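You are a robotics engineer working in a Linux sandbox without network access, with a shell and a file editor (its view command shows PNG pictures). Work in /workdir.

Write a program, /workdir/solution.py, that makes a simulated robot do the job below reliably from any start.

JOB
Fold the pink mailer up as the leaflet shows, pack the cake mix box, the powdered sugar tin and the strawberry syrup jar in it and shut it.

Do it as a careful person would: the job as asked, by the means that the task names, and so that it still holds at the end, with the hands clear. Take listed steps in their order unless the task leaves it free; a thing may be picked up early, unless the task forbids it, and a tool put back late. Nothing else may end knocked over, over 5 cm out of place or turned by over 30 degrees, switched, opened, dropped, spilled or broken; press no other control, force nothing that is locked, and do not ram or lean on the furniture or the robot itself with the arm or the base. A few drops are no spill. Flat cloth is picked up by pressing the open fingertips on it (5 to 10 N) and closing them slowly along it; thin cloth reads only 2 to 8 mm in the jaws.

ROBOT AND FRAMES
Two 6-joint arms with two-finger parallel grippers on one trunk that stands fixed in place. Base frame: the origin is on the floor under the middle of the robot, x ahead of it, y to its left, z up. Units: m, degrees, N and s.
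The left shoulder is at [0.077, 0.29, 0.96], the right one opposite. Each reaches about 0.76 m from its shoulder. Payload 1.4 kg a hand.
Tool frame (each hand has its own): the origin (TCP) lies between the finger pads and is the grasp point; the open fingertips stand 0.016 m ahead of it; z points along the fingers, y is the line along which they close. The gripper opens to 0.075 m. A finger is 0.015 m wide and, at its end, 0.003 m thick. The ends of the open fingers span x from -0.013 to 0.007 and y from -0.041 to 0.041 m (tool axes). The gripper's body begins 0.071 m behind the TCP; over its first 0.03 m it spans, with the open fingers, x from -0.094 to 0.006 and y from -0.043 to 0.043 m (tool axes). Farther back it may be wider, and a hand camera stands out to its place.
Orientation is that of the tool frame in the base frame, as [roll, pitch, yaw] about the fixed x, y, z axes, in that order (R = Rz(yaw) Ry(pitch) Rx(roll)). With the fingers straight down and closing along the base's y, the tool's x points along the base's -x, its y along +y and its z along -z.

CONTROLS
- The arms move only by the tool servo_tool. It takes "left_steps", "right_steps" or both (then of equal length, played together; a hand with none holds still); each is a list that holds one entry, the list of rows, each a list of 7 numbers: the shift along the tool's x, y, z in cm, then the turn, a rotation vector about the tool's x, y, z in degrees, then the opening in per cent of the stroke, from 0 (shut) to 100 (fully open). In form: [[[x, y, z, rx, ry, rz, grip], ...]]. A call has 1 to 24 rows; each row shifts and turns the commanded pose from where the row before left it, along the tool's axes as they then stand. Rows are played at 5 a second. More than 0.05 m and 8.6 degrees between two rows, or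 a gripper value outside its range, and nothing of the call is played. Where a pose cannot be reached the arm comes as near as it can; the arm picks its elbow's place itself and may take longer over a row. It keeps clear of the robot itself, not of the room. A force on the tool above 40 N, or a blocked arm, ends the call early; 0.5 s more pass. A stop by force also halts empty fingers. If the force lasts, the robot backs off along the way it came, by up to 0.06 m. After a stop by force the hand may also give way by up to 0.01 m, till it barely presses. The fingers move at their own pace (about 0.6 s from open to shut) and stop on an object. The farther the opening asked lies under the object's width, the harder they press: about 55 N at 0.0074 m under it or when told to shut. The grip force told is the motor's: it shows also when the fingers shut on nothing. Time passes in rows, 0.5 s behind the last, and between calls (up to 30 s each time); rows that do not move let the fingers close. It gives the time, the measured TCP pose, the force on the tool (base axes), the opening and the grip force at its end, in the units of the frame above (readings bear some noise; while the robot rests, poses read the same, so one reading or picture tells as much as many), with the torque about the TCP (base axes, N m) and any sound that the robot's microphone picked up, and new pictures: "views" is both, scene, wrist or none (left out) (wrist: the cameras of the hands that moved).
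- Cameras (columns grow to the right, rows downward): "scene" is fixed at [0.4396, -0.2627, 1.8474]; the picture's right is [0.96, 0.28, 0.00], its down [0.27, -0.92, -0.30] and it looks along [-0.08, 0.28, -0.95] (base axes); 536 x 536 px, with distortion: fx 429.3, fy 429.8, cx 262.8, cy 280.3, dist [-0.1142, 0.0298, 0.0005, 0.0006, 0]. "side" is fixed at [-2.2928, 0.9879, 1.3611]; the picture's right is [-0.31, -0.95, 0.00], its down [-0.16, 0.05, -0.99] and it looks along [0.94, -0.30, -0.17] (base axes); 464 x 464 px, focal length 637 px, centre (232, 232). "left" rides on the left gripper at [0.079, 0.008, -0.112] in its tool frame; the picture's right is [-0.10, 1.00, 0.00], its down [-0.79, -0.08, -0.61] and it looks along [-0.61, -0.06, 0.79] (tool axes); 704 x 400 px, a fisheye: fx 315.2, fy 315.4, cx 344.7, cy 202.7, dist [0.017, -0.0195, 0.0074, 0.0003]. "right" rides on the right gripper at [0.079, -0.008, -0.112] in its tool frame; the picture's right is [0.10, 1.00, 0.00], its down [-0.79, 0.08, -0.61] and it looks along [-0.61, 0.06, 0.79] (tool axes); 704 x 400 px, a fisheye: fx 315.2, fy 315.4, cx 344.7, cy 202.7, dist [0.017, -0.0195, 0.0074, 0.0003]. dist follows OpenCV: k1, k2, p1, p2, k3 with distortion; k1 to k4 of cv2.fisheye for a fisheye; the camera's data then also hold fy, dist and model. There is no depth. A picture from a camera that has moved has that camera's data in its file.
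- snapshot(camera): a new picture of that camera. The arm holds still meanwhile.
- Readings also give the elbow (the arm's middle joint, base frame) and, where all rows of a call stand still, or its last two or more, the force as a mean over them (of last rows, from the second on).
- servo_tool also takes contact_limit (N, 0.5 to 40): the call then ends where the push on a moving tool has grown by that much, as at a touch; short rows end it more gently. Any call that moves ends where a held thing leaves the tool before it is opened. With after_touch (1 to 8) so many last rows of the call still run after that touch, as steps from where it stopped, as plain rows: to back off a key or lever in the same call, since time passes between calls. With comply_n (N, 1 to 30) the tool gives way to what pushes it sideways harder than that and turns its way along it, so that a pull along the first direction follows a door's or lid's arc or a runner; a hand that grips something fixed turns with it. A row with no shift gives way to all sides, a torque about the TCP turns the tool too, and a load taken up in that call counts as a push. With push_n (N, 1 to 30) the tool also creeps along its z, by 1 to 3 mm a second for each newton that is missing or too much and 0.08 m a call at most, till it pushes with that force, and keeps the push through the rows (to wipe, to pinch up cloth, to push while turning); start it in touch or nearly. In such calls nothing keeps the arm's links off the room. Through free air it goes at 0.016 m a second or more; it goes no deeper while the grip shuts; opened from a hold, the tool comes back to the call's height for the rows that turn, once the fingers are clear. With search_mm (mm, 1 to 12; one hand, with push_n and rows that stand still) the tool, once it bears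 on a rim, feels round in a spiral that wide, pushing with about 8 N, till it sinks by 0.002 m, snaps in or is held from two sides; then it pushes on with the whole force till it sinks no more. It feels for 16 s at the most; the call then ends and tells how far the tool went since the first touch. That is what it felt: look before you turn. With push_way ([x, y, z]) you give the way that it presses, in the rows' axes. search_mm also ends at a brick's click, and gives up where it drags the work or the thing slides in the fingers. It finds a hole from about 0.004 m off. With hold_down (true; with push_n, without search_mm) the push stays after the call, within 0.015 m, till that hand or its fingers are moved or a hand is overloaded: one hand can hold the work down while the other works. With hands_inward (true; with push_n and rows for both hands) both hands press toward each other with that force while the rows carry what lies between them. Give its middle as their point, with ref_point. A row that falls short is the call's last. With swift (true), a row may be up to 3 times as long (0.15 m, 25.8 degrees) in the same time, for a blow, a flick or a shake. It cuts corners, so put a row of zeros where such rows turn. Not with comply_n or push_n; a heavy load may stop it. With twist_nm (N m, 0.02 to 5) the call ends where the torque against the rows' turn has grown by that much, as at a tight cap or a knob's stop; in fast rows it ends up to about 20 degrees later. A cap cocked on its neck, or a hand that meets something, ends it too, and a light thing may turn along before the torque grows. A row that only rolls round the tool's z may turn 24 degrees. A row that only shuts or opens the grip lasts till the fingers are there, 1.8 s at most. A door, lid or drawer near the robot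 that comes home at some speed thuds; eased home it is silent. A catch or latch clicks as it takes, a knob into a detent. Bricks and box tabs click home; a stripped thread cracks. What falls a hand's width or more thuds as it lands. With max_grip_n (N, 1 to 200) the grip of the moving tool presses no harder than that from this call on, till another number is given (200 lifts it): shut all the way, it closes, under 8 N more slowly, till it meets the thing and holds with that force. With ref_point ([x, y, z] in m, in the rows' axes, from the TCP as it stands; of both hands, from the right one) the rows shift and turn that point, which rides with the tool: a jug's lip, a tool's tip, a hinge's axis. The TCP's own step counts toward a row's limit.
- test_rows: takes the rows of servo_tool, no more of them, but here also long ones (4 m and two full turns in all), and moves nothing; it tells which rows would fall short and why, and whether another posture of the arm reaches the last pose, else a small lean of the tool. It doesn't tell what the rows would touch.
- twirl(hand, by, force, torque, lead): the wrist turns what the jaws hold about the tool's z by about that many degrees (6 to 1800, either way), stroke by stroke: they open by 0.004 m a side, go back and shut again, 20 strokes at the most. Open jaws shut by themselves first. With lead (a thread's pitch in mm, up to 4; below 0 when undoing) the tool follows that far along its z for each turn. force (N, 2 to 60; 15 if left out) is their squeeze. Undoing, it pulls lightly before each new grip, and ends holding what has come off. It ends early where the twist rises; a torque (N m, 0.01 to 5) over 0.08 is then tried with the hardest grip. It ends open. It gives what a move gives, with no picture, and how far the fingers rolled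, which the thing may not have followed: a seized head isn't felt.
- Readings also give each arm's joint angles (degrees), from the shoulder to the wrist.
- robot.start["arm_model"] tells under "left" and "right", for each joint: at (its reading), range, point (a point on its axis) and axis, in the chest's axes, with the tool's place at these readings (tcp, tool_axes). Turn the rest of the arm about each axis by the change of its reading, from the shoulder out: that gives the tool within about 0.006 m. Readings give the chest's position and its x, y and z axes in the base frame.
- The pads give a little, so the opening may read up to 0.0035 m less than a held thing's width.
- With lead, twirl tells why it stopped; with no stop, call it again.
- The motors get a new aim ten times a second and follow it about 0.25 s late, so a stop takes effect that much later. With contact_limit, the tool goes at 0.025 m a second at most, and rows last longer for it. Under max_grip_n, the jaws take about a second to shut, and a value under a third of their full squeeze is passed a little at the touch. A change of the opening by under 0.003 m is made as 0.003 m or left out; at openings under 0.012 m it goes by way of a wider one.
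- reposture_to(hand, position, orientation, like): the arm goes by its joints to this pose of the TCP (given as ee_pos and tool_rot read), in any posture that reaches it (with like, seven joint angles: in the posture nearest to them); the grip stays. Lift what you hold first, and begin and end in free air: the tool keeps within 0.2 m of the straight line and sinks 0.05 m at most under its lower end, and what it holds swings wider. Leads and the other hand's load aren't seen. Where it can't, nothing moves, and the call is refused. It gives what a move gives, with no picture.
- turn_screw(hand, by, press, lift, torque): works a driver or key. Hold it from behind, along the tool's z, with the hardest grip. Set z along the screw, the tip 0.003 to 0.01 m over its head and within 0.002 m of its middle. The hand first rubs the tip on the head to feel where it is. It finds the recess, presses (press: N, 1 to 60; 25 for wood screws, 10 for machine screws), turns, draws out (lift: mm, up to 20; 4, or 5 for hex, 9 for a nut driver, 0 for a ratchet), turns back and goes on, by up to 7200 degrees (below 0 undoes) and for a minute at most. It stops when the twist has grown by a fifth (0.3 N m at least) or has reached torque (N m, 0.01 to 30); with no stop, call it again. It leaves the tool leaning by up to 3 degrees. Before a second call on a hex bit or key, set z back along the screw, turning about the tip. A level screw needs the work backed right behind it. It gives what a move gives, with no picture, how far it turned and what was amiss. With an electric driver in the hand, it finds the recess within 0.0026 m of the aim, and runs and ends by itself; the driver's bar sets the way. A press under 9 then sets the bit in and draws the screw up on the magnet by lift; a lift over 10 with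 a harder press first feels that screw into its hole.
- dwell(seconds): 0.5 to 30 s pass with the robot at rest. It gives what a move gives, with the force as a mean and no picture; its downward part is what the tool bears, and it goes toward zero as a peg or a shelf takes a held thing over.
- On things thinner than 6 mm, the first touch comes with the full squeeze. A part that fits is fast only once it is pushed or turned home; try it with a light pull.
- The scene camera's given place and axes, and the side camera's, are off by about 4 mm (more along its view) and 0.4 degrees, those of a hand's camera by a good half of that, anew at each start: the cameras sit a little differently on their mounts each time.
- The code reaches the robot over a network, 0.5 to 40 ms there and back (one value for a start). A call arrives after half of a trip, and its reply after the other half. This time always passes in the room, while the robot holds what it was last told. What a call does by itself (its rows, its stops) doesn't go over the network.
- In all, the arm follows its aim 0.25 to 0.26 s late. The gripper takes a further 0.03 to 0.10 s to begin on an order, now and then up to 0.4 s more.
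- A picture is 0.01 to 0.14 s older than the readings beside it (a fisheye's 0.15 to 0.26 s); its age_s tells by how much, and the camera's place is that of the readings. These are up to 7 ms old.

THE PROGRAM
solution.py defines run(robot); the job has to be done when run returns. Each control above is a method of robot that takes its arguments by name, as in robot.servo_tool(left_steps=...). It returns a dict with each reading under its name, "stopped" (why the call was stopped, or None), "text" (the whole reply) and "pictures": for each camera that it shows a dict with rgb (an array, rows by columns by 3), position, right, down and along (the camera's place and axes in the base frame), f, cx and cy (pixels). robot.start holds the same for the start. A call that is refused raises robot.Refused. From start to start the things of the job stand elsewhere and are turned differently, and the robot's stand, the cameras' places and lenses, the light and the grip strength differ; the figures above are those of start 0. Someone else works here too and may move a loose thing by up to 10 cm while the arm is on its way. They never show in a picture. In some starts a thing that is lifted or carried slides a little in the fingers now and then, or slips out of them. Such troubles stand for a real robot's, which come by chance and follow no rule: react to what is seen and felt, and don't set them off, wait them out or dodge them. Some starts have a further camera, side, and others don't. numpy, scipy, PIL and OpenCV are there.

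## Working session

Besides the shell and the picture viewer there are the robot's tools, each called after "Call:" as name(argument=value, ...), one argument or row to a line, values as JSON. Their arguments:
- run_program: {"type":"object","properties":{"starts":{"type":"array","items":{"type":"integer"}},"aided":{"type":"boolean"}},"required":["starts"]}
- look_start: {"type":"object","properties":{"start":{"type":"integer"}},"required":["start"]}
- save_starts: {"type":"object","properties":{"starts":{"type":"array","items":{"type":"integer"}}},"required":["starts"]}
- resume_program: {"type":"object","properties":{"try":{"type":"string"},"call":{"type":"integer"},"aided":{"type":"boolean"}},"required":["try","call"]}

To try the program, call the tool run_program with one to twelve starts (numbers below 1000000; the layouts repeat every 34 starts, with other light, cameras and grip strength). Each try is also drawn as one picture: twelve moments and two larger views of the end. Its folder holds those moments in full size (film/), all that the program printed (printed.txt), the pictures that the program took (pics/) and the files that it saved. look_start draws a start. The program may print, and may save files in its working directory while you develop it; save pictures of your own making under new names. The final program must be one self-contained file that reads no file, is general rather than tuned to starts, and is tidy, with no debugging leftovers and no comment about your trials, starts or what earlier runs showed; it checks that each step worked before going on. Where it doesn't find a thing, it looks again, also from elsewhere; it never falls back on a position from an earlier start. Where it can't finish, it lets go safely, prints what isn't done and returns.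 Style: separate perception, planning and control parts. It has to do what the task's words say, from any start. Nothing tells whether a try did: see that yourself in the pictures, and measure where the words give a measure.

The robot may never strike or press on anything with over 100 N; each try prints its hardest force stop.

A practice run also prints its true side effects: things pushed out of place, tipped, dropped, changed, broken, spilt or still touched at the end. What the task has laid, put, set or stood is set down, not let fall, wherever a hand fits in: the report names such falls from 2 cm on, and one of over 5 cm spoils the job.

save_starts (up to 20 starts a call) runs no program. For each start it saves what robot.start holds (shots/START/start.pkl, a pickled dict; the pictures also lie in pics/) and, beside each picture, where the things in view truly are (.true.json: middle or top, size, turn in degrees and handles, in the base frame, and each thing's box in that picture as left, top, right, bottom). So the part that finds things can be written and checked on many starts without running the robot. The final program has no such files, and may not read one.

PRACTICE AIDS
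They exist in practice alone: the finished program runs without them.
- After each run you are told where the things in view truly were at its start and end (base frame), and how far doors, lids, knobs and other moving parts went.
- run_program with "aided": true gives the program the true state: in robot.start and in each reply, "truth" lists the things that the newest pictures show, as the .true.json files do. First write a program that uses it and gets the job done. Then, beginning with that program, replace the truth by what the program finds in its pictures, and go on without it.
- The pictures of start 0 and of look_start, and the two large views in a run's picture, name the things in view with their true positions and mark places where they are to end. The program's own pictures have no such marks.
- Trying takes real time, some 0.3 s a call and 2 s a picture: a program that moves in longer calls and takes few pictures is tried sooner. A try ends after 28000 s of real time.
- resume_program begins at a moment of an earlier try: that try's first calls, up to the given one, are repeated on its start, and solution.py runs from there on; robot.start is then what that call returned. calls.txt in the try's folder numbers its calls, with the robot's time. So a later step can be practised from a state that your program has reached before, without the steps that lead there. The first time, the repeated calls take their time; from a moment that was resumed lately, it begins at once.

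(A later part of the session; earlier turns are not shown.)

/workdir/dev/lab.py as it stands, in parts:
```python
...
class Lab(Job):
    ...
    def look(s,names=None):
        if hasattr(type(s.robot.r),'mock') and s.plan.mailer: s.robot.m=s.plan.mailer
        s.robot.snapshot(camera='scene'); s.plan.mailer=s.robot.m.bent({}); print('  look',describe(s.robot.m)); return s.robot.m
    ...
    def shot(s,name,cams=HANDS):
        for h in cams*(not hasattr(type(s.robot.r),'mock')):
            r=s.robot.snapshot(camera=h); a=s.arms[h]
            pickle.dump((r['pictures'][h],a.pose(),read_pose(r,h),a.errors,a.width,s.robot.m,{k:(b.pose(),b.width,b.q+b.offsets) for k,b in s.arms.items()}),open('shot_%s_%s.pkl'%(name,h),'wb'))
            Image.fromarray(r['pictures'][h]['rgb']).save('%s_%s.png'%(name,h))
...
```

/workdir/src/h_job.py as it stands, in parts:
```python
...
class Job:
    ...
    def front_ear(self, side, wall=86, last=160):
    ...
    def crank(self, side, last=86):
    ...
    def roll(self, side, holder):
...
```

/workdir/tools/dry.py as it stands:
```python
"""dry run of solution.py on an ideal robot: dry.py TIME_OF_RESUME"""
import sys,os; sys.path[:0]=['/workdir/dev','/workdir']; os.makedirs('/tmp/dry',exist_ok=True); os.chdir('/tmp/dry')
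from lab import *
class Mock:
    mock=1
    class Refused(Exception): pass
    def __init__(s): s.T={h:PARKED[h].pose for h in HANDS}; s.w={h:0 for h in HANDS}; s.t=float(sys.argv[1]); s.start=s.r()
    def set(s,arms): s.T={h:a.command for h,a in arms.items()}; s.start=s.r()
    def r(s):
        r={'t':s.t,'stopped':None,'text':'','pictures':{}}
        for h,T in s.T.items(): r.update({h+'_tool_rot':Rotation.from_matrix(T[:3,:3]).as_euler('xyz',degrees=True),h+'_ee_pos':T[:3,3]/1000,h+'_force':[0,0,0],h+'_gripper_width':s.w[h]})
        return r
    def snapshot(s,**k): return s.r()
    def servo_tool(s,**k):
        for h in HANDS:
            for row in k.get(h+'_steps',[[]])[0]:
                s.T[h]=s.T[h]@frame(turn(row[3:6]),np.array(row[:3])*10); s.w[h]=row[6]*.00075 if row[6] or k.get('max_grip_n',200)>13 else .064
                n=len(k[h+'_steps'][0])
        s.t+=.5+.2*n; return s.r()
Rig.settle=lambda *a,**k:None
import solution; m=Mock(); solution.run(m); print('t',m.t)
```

```bash
cd /workdir
sed -i "s/pickle.dump((r\['pictures'\]\[h\],a.pose(),read_pose(r,h)/pickle.dump((r['pictures'][h],a.pose(),forward(h,a.q)/" dev/lab.py
tail -4 runs/027_start16/calls.txt; cat > solution.py <<'E'
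import sys; sys.path.insert(0,'/workdir/dev')
from lab import *
@guarded
def run(robot):
    j=Lab(robot,'027')
    j.shot('a')
    for s in SIDES: j.front_ear(s); j.look()
    j.shot('b')
    h=j.crank(1); j.look(); j.roll(-1,h); j.shot('c')
E
python3 tools/dry.py 191
```

```text
101 189.3 s servo_tool
102 190.9 s servo_tool
103 190.9 s snapshot
104 190.9 s snapshot
resume 191.0 /st_190.9.pkl
  look M(392,112,-75.6) fr=76 l.baea=86 r.baea=90 l.in=20
front ear 1 0.83 [148 -95  43] cam175 lean[15 15] || [ 64 -47  46] cam-119 lean[15 15] || [-45 -70  45] cam179 lean[-15  -4]
  look M(392,112,-75.6) fr=76 r.frea=87 l.baea=86 r.baea=90 l.in=20
front ear -1 0.82 [-148  -93   43] cam-27 lean[0 0] || [-65 -46  47] cam-90 lean[0 0] || [ 45 -70  45] cam2 lean[30 -4]
  look M(392,112,-75.6) fr=76 l.frea=87 r.frea=87 l.baea=86 r.baea=90 l.in=20
crank 1 0.07 [105 112  42] cam-90 lean[  0 -35] || [105  29  50] cam-90 lean[  0 -40] || [-45  10   4] cam174 lean[-15 -16]
  look M(392,112,-75.6) fr=76 l.frea=87 ba=86 r.frea=87 l.baea=86 r.baea=90 l.in=20
roll -1 0.22 [-252    0    7] cam-84 lean[-35 -18] || [-100    0   37] cam-90 lean[  0 -18]
t 260.29999999999995
```

Call:
resume_program(
  try="027_start16",
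  call=102,
  aided=true,
)

```text
start 16: the program ran to its end; ended at 261 s after 40 calls; force stops 0; side effects: kit box right back ear is still touched; picture: runs/028_start16/film.png
truly, at the start (base frame, m): pink mailer middle [0.349, 0.125, 0.741], turned -63.0 degrees; cake mix box middle [0.541, -0.138, 0.766], turned 56.0 degrees; pink mailer inside top [0.353, 0.127, 0.743], turned -63.0 degrees; powdered sugar tin middle [0.604, -0.204, 0.766], turned 41.0 degrees; strawberry syrup jar middle [0.688, -0.231, 0.773], turned 53.0 degrees; pink mailer front wall middle [0.258, 0.078, 0.741], turned to 0.0 degrees (shut 90.0, open 0.0); pink mailer left outer wall middle [0.283, 0.254, 0.741], turned to 0.0 degrees (shut 90.0, open 0.0); pink mailer left front ear middle [0.197, 0.199, 0.741], turned to -0.0 degrees (shut 90.0, open 0.0); pink mailer back wall middle [0.441, 0.172, 0.741], turned to -0.0 degrees (shut 90.0, open 0.0); pink mailer right front ear middle [0.321, -0.042, 0.741], turned to -0.0 degrees (shut 90.0, open 0.0); pink mailer right outer wall middle [0.416, -0.004, 0.741], turned to 0.0 degrees (shut 90.0, open 0.0); pink mailer left wall top middle [0.265, 0.289, 0.741], turned to 0.0 degrees (shut 90.0, open 0.0); pink mailer left back ear middle [0.378, 0.292, 0.741], turned to 0.0 degrees (shut 90.0, open 0.0); pink mailer right wall top middle [0.434, -0.039, 0.741], turned to 0.0 degrees (shut 90.0, open 0.0); pink mailer right back ear middle [0.502, 0.052, 0.741], turned to 0.0 degrees (shut 90.0, open 0.0); pink mailer left inner wall middle [0.247, 0.324, 0.741], turned to 0.0 degrees (shut 90.0, open 0.0)
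truly, at the end (base frame, m): pink mailer middle [0.335, 0.098, 0.741], turned -79.0 degrees; cake mix box middle [0.553, -0.152, 0.766], turned 55.0 degrees; pink mailer inside top [0.338, 0.099, 0.743], turned -79.0 degrees; powdered sugar tin middle [0.615, -0.218, 0.766], turned 40.0 degrees; strawberry syrup jar middle [0.7, -0.245, 0.773], turned 52.0 degrees; pink mailer right back ear middle [0.447, 0.014, 0.779], turned to 90.1 degrees (shut 90.0, open 0.0); pink mailer left back ear middle [0.405, 0.221, 0.779], turned to 85.9 degrees (shut 90.0, open 0.0); pink mailer back wall middle [0.435, 0.118, 0.75], turned to 13.9 degrees (shut 90.0, open 0.0); pink mailer right outer wall middle [0.363, -0.044, 0.742], turned to 0.0 degrees (shut 90.0, open 0.0); pink mailer right lid wing middle [0.556, 0.015, 0.774], turned to 0.1 degrees (shut 90.0, open 0.0); pink mailer right front ear middle [0.31, -0.013, 0.783], turned to 91.3 degrees (shut 90.0, open 0.0); pink mailer left front ear middle [0.269, 0.191, 0.783], turned to 91.7 degrees (shut 90.0, open 0.0); pink mailer right wall top middle [0.371, -0.083, 0.742], turned to -0.1 degrees (shut 90.0, open 0.0); pink mailer left outer wall middle [0.306, 0.24, 0.742], turned to 0.0 degrees (shut 90.0, open 0.0); pink mailer lid middle [0.531, 0.138, 0.774], turned to -0.9 degrees (shut 90.0, open 0.0); pink mailer left lid wing middle [0.507, 0.26, 0.774], turned to 0.1 degrees (shut 90.0, open 0.0)
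truly, parts that move: pink mailer front wall turns from 90 (shut) to 0 (open) degrees: 0 at the start, 0 to 141.7 on the way, 76.5 at the end; pink mailer left outer wall turns from 90 (shut) to 0 (open) degrees: 0 at the start, 0 to 0.1 on the way, 0 at the end; pink mailer left front ear turns from 90 (shut) to 0 (open) degrees: -0 at the start, -13.7 to 172 on the way, 91.7 at the end; pink mailer back wall turns from 90 (shut) to 0 (open) degrees: -0 at the start, -0.1 to 16.9 on the way, 13.9 at the end; pink mailer right front ear turns from 90 (shut) to 0 (open) degrees: -0 at the start, -13.7 to 172 on the way, 91.3 at the end; pink mailer right outer wall turns from 90 (shut) to 0 (open) degrees: 0 at the start, 0 to 0 on the way, 0 at the end; pink mailer left wall top turns from 90 (shut) to 0 (open) degrees: 0 at the start, -0.3 to 0.7 on the way, -0.3 at the end; pink mailer left back ear turns from 90 (shut) to 0 (open) degrees: 0 at the start, 0 to 161.6 on the way, 85.9 at the end
```

```bash
/workdir/tools/log
```

```text
resume 190.9 /st_190.9.pkl
  look M(392,112,-75.6) fr=76 l.baea=86 r.baea=90 l.in=20
front ear 1 0.83 [148 -95  43] cam175 lean[15 15] || [ 64 -47  46] cam-119 lean[15 15] || [-45 -70  45] cam179 lean[-15  -4]
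202.6 c97 clamped  R[ 147.7 -108.4   42.8] e[-0.1  0.9 -0.3] F[-0.   0.2 -0.1] w0.0 L[-42.3 -65.6  44. ] e[ 2.7  4.  -0.9] F[ 2.  -0.6  5.9] w2.4 | M(396,113,-75.8) fr=85 l.baea=86 r.baea=90 l.in=20
204.8 c98 sweep  R[118.1 -26.9  47. ] e[-5.6  0.  -0.8] F[ 1.9 -3.3 -0.6] w0.0 L[-42.3 -65.3  44. ] e[ 2.7  4.2 -0.9] F[1.5 0.2 9.4] w2.4 | M(396,113,-75.8) fr=85 r.frea=81 l.baea=86 r.baea=90 l.in=20
207.6 c99 sweep  R[ 60.7 -51.   45.4] e[-3.6 -4.2 -1.1] F[-0.7  3.9 -0.8] w0.0 L[-42.4 -65.4  44. ] e[ 2.6  4.1 -0.9] F[-0.2  0.1  9.6] w2.4 | M(396,113,-75.8) fr=85 r.frea=172 l.baea=86 r.baea=90 l.in=20
  look M(396,113,-76.0) fr=77 r.frea=92 l.baea=86 r.baea=90 l.in=20
front ear -1 0.82 [-148  -93   43] cam-27 lean[0 0] || [-65 -46  47] cam-90 lean[0 0] || [ 45 -70  45] cam2 lean[30 -4]
227.2 c109 clamped  L[-150.4 -108.7   44.6] e[-2.3 -1.6  1.4] F[ 0.  -0.3  0.9] w0.0 R[ 41.1 -66.3  47.3] e[-3.9  3.2  2.4] F[ 0.1 -2.   6.9] w2.8 | M(399,116,-76.1) fr=86 r.frea=92 l.baea=86 r.baea=90 l.in=20
229.3 c110 sweep  L[-125.1  -26.1   48.7] e[1.  1.4 0.9] F[-1.7 -2.7  0.3] w0.0 R[ 41.3 -65.2  47.3] e[-3.7  4.3  2.4] F[-0.7 -1.9  5.8] w2.8 | M(401,115,-77.2) fr=86 l.frea=74 r.frea=92 l.baea=86 r.baea=90 l.in=20
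232.3 c111 sweep  L[-67.2 -48.6  45.4] e[-2.6 -2.7 -1.2] F[0.1 2.8 0. ] w0.0 R[ 41.2 -65.6  47.2] e[-3.8  3.9  2.3] F[ 0.8 -2.4  7. ] w2.8 | M(400,116,-76.8) fr=86 l.frea=172 r.frea=92 l.baea=86 r.baea=90 l.in=20
  look M(400,116,-77.0) fr=77 l.frea=92 r.frea=92 l.baea=86 r.baea=90 l.in=20
crank 1 0.13 [105 112  42] cam-90 lean[  0 -35] || [105  29  50] cam-90 lean[  0 -40] || [-45  10   4] cam176 lean[-15 -16]
252.7 c120 gripped  R[102.6 111.5  40.5] e[-2.4 -0.5 -2. ] F[ 0.2 -0.4  3.6] w2.4 L[-49.1  -0.1   1.3] e[ -4.1 -10.1  -3.2] F[-0.4  0.3 20.8] w0.0 | M(400,116,-76.9) fr=77 l.frea=92 r.frea=92 l.baea=86 r.baea=89 l.in=20
255.1 c121 crank  R[117.6  68.5  46.1] e[ 12.6  -3.4 -16.4] F[-0.7  7.3 -4.4] w3.6 L[-42.   -3.4   2.9] e[  3.  -13.4  -1.6] F[-0.4 -5.7 24.6] w0.0 | M(384,108,-86.4) fr=77 l.frea=92 ba=7 r.frea=92 l.baea=86 r.baea=90 l.in=20
256.9 c122 crank  R[121.   41.1  50.2] e[16.  12.3  0.5] F[1.4 8.  0.5] w5.2 L[-41.6  -6.5   2.4] e[  3.4 -16.5  -2.1] F[-0.9 -6.3 27. ] w0.0 | M(377,107,-90.3) fr=76 l.frea=92 ba=17 r.frea=92 l.baea=86 r.baea=88 l.in=20
260.7 c124 left  R[105.1  24.9  49.3] e[ 0.1 -3.9 -0.4] F[-1.  3.  4.] w2.0 L[-32.7   8.6  51.6] e[12.3 -1.4  2.1] F[ 0.6  0.5 -1.4] w0.0 | M(335,98,-78.6) fr=76 l.frea=92 ba=14 r.frea=91 l.baea=86 r.baea=90 l.in=20
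  look M(335,98,-78.6) fr=76 l.frea=92 ba=14 r.frea=91 l.baea=86 r.baea=90 l.in=20
Traceback (most recent call last):
  File "/workdir/dev/lab.py", line 88, in run
    try: f(robot)
         ~^^^^^^^
  File "solution.py", line 9, in run
    h=j.crank(1); j.look(); j.roll(-1,h); j.shot('c')
                            ~~~~~~^^^^^^
  File "/workdir/src/h_job.py", line 142, in roll
    raise Trouble('the hands do not reach a side')
lab.Trouble: the hands do not reach a side
```

```bash
cd /workdir && ls -la . src dev tools && wc -l src/*.py dev/*.py
```

```text
.:
total 52
drwxr-xr-x 10 agent agent 4096 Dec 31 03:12 .
drwxr-xr-x 22 root  root  4096 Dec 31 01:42 ..
drwxr-xr-x  3 agent agent 4096 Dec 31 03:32 dev
drwxr-xr-x  2 agent agent 4096 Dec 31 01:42 pics
drwxr-xr-x 30 agent agent 4096 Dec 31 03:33 runs
drwxr-xr-x 36 agent agent 4096 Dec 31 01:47 shots
-rw-r--r--  1 agent agent  243 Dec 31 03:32 solution.py
drwxr-xr-x  2 agent agent 4096 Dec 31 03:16 src
drwxr-xr-x  3 agent agent 4096 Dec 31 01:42 start0
drwxr-xr-x  3 agent agent 4096 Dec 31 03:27 tools
drwxr-xr-x  2 agent agent 4096 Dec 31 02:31 v

dev:
total 60
drwxr-xr-x  3 agent agent 4096 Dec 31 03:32 .
drwxr-xr-x 10 agent agent 4096 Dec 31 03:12 ..
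drwxr-xr-x  2 agent agent 4096 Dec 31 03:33 __pycache__
-rw-r--r--  1 agent agent 4066 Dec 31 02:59 body.py
-rw-r--r--  1 agent agent 8402 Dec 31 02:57 core.py
-rw-r--r--  1 agent agent 2810 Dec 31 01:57 flat.py
-rw-r--r--  1 agent agent 2590 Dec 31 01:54 kin.py
-rw-r--r--  1 agent agent 8323 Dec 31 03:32 lab.py
-rw-r--r--  1 agent agent 5401 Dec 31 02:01 s29a.pkl
-rw-r--r--  1 agent agent 1917 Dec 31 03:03 sk.py

src:
total 68
drwxr-xr-x  2 agent agent  4096 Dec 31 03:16 .
drwxr-xr-x 10 agent agent  4096 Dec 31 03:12 ..
-rw-r--r--  1 agent agent  2394 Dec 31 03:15 a_geometry.py
-rw-r--r--  1 agent agent  4751 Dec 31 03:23 b_robot.py
-rw-r--r--  1 agent agent  3533 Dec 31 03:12 c_mailer.py
-rw-r--r--  1 agent agent 10913 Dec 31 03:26 e_planning.py
-rw-r--r--  1 agent agent  7750 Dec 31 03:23 f_control.py
-rw-r--r--  1 agent agent 10961 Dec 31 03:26 g_steps.py
-rw-r--r--  1 agent agent  8615 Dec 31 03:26 h_job.py

tools:
total 44
drwxr-xr-x  3 agent agent 4096 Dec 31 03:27 .
drwxr-xr-x 10 agent agent 4096 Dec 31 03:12 ..
drwxr-xr-x  2 agent agent 4096 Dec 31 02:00 __pycache__
-rw-r--r--  1 agent agent  203 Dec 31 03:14 build.py
-rw-r--r--  1 agent agent 1994 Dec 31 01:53 cam.py
-rw-r--r--  1 agent agent  486 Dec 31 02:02 crop.py
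-rw-r--r--  1 agent agent 1191 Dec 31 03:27 dry.py
-rw-r--r--  1 agent agent 2381 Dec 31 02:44 fitcol.py
-rwxr-xr-x  1 agent agent   59 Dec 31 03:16 log
-rw-r--r--  1 agent agent  663 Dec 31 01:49 mont.py
-rw-r--r--  1 agent agent  934 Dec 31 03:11 topall.py
   99 src/a_geometry.py
  110 src/b_robot.py
   77 src/c_mailer.py
  221 src/e_planning.py
  166 src/f_control.py
  190 src/g_steps.py
  168 src/h_job.py
   61 dev/body.py
  143 dev/core.py
   43 dev/flat.py
   51 dev/kin.py
  120 dev/lab.py
   22 dev/sk.py
 1471 total
```

```bash
cd /workdir && cat src/a_geometry.py src/b_robot.py src/c_mailer.py
```

```text
"""Fold the pink mailer as its leaflet shows, pack the three goods in it and shut it.

Parts: geometry, models of robot and mailer, perception, planning, control, the steps of the job.
Lengths are in millimetres and angles in degrees, except for joint angles (radians).
"""
from dataclasses import dataclass, field, replace
from heapq import heappop, heappush
from itertools import product

import cv2
import numpy as np
from scipy.optimize import least_squares
from scipy.spatial.distance import cdist
from scipy.spatial.transform import Rotation


class Trouble(Exception):
    """A step could not be done as planned."""


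# ---------------------------------------------------------------------------------------------
# Geometry
# ---------------------------------------------------------------------------------------------

def cos(a):
    return np.cos(np.radians(a))


def sin(a):
    return np.sin(np.radians(a))


def wrap(a):
    return (a + 180) % 360 - 180


def rx(a):
    c, s = cos(a), sin(a)
    return np.array([[1, 0, 0], [0, c, -s], [0, s, c]])


def ry(a):
    c, s = cos(a), sin(a)
    return np.array([[c, 0, s], [0, 1, 0], [-s, 0, c]])


def rz(a):
    c, s = cos(a), sin(a)
    return np.array([[c, -s, 0], [s, c, 0], [0, 0, 1]])


def turn(vector):
    """The rotation matrix of a rotation vector."""
    return cv2.Rodrigues(np.radians(np.asarray(vector, float)))[0]


def turn_vector(R):
    return Rotation.from_matrix(R).as_rotvec(degrees=True)


def frame(R=None, p=(0, 0, 0)):
    T = np.eye(4)
    T[:3, 3] = p
    if R is not None:
        T[:3, :3] = R
    return T


def shift(x=0, y=0, z=0):
    return frame(None, (x, y, z))


def about(R, point):
    """The motion that turns by R about a point."""
    point = np.asarray(point, float)
    return frame(R, point - R @ point)


def inverse(T):
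    return frame(T[:3, :3].T, -T[:3, :3].T @ T[:3, 3])


def apply(T, points):
    return np.asarray(points, float) @ T[:3, :3].T + T[:3, 3]


def heading(T):
    return np.degrees(np.arctan2(T[1, 0], T[0, 0]))


def blend(A, B, t):
    R = A[:3, :3] @ turn(turn_vector(A[:3, :3].T @ B[:3, :3]) * t)
    return frame(R, A[:3, 3] * (1 - t) + B[:3, 3] * t)


def apart(A, B):
    """Distance and angle between two poses."""
    c = (np.trace(A[:3, :3].T @ B[:3, :3]) - 1) / 2
    return np.linalg.norm(A[:3, 3] - B[:3, 3]), np.degrees(np.arccos(np.clip(c, -1, 1)))
# ---------------------------------------------------------------------------------------------
# Model of the robot
# ---------------------------------------------------------------------------------------------

HANDS = ('left', 'right')
OTHER = {'left': 'right', 'right': 'left'}
MOUNT = {'left': np.array([60., 300, 960]), 'right': np.array([60., -300, 960])}
UPPER_ARM, FOREARM, WRIST = 264, np.array([245., 0, 60]), 74
FLANGE_TO_TOOL = np.array([[0, 0, 1.], [0, 1, 0], [-1, 0, 0]])
WRIST_TO_TCP = np.array([44, 0, 166.3])
LOW = np.radians([-148, -88, -88, -88, -88, -118])
HIGH = np.radians([148, 118, 85, 88, 88, 118])
DOWN = np.diag([-1., 1, -1])
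OPEN = 75
TABLE = 740


def links(hand, q):
    """Frames of the shoulder, the elbow, the forearm's end, the two wrist links and the tool."""
    a = np.degrees(q)
    R = rz(a[0])
    shoulder = MOUNT[hand] + 20 * R[:, 0]
    upper = R @ ry(a[1])
    elbow = shoulder + UPPER_ARM * upper[:, 2]
    fore = upper @ ry(a[2])
    end = elbow + fore @ FOREARM
    pitched = fore @ ry(a[3])
    centre = end + WRIST * pitched[:, 0]
    yawed = pitched @ rz(a[4])
    tool = yawed @ rx(a[5]) @ FLANGE_TO_TOOL
    return [frame(R, shoulder), frame(upper, elbow), frame(fore, end), frame(pitched, end),
            frame(yawed, centre), frame(tool, centre + tool @ WRIST_TO_TCP)]


def forward(hand, q):
    return links(hand, q)[-1]


def joints_for(hand, T):
    """Joint angles for a tool pose, and the room (degrees) that they leave to the limits."""
    R = T[:3, :3]
    centre = T[:3, 3] - R @ WRIST_TO_TCP - MOUNT[hand]
    swing = np.arctan2(centre[1], centre[0])
    W = rz(-np.degrees(swing)) @ R @ FLANGE_TO_TOOL.T
    pitch = np.arctan2(-W[2, 0], W[0, 0])
    x, z = np.hypot(centre[0], centre[1]) - 20 - WRIST * np.cos(pitch), centre[2] + WRIST * np.sin(pitch)
    fore, span = np.linalg.norm(FOREARM), np.hypot(x, z)
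    bend = np.arccos(np.clip((span ** 2 - UPPER_ARM ** 2 - fore ** 2) / (2 * UPPER_ARM * fore), -1, 1))
    shoulder = np.arctan2(x, z) - np.arctan2(fore * np.sin(bend), UPPER_ARM + fore * np.cos(bend))
    elbow = bend - np.arctan2(FOREARM[0], FOREARM[2])
    q = np.array([swing, shoulder, elbow, pitch - shoulder - elbow,
                  np.arcsin(np.clip(W[1, 0], -1, 1)), np.arctan2(-W[1, 2], W[1, 1])])
    return q, min(room_of(q), 7 + (UPPER_ARM + fore - span - 8) * 0.9)


def room_of(q):
    """Degrees to the nearest joint limit, a stretched elbow included."""
    return np.degrees(min((q - LOW).min(), (HIGH - q).min(), q[2] + np.arctan2(FOREARM[0], FOREARM[2]) - 0.2))


def jacobian(hand, q):
    """Shift (mm) and turn (rad) of the tool for each radian of each joint."""
    L = links(hand, q)
    axes = np.array([L[0][:3, 2], L[0][:3, 1], L[0][:3, 1], L[0][:3, 1], L[3][:3, 2], L[4][:3, 0]])
    points = np.array([MOUNT[hand]] + [L[i][:3, 3] for i in (0, 1, 2, 4, 4)])
    return np.vstack([np.cross(axes, L[5][:3, 3] - points).T, axes.T])


def tip(y=0.0):
    """A point between the fingertips, in the tool frame."""
    return np.array([-3, y, 16.])


# Balls that cover an arm: link, centre, radius, and the finger that it rides on. The first ones,
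# up to HAND_BALLS, lie within the finer outline of hand_points.
BALLS = np.array(
    [[5, x, s * y, z, r, s] for s in (1, -1)
     for x, y, z, r in [(-4, 4, 4, 8), (-12, 12, -24, 10), (-11, 24, -62, 14), (-93, 22, -61, 13)]] +
    [[5, -59, 45, -95, 14, 0], [5, -59, -45, -95, 14, 0], [5, 92, 0, -122, 16, 0], [5, 36, 0, -115, 13, 0],
     [5, -42, 0, -135, 30, 0], [4, 0, 0, 0, 38, 0], [3, 10, 0, 0, 54, 0], [3, 71, 0, 66, 41, 0],
     [2, -50, 0, -8, 40, 0], [2, -100, 0, -10, 33, 0], [2, -160, 0, -10, 34, 0], [2, -245, 0, -60, 45, 0]], float)
HAND_BALLS = 8
RADII = BALLS[:, 4]


def balls(chain, width):
    F = np.array(chain)[BALLS[:, 0].astype(int)]
    local = BALLS[:, 1:4] + np.outer(BALLS[:, 5], (0, width / 2, 0))
    return np.einsum('kij,kj->ki', F[:, :3, :3], local) + F[:, :3, 3]


def _finger_points():
    points = []
    for z in (16, 8, 0, -9, -18, -28, -38, -48, -58):
        back = np.interp(-z, [-16, 38, 50], [-9, -57, -90])
        flare = np.interp(-z, [-16, 0, 20, 42, 58], [3, 7, 14, 28, 33])
        points += [(x, y, z) for x in np.linspace(back, 3, int((3 - back) / 12) + 1) for y in (0, flare)]
    return np.array(points)


FINGER = _finger_points()
PALM = np.array([(x, y, z) for x in np.linspace(-94, 5, 9) for y in np.linspace(-1, 1, 9) for z in (-62, -88)])


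def hand_points(width):
    """Points on the two fingers and, after them, on the gripper's body, in the tool frame."""
    finger = FINGER + (0, width / 2, 0)
    palm = PALM * (1, 55, 1)
    palm[::2, 1] *= max(1, (width / 2 + 35) / 55)
    return np.vstack([finger, finger * (1, -1, 1), palm])
# ---------------------------------------------------------------------------------------------
# Model of the mailer
# Its frame lies on the table under the middle of the base: x to the right, y toward the lid.
# A side is 1 (right) or -1 (left). A crease's angle is 0 when flat and 90 in the finished box.
# ---------------------------------------------------------------------------------------------

CARD = 3
SIDES = (1, -1)


@dataclass
class Panel:
    parent: object
    crease: tuple       # a point on the crease, in the flat blank
    outward: float      # heading from the crease to the free edge
    length: float
    outline: list


def _panels():
    def both(half):
        return half + [(-x, y) for x, y in half[::-1]]

    panels = {
        'base': Panel(None, (0, 0), 0, 0, both([(108.2, -66.5), (108.2, 66.5)])),
        'front': Panel('base', (0, -66.5), -90, 73, both([(1, -128.5), (7, -131), (11, -139.2), (105, -139.2), (105, -66.5)])),
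        'back': Panel('base', (0, 66.5), 90, 73, both([(105, 66.5), (105, 139.4)])),
        'lid': Panel('back', (0, 139.4), 90, 130, both([(97, 139.4), (97, 269.5)])),
        'flap': Panel('lid', (0, 269.5), 90, 66.5, both([(92, 269.5), (92, 320), (88, 330), (78, 336)]))}
    for s in SIDES:
        for name, parent, crease, length, outline in [
                ('front ear', 'front', (105, -100), 62,
                 [(105, -137.5), (141, -135.5), (167, -121), (167, -74), (164, -70), (105, -70)]),
                ('back ear', 'back', (105, 100), 62,
                 [(105, 70), (164, 70), (167, 74), (167, 121), (141, 135.5), (105, 137.5)]),
                ('outer', 'base', (108.2, 0), 73, [(108.2, -66.8), (181.3, -66.8), (181.3, 66.8), (108.2, 66.8)]),
                ('rim', ('outer', s), (181.3, 0), 6.7, [(181.3, -66.8), (188, -63), (188, 63), (181.3, 66.8)]),
                ('inner', ('rim', s), (188, 0), 71,
                 [(188, -63), (259, -60), (259, -46), (262, -44), (262, -24), (259, -22),
                  (259, 22), (262, 24), (262, 44), (259, 46), (259, 60), (188, 63)]),
                ('wing', 'lid', (97, 218), 64,
                 [(97, 141), (117, 149), (133, 159.5), (146, 174), (161, 197), (161, 240), (97, 262)])]:
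            panels[name, s] = Panel(parent, (s * crease[0], crease[1]), 90 - 90 * s, length,
                                    [(s * x, y) for x, y in outline[::s]])
    return panels


PANELS = _panels()
NAMES = list(PANELS)
BOUNDS = np.array([[(*np.min(p.outline, 0), CARD / 2), (*np.max(p.outline, 0), CARD / 2)] for p in PANELS.values()])


@dataclass
class Mailer:
    pose: np.ndarray
    angles: dict = field(default_factory=dict)

    def angle(self, name):
        return self.angles.get(name, 0.0)

    def bent(self, angles):
        return Mailer(self.pose, {**self.angles, **angles})

    def frames(self):
        """For each panel, the motion from its place in the flat blank to its place in the room."""
        frames = {}
        for name, p in PANELS.items():
            frames[name] = frames.get(p.parent, self.pose)
            if self.angle(name):
                axis = np.array([sin(p.outward), -cos(p.outward), 0])
                frames[name] = frames[name] @ about(turn(axis * self.angle(name)), (*p.crease, CARD / 2))
        return frames

    def crease(self, name):
        """A frame under a crease, fixed to the parent panel: x along it, the flat panel toward -y."""
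        p = PANELS[name]
        return self.frames()[p.parent] @ frame(rz(p.outward + 90), (*p.crease, 0))
```

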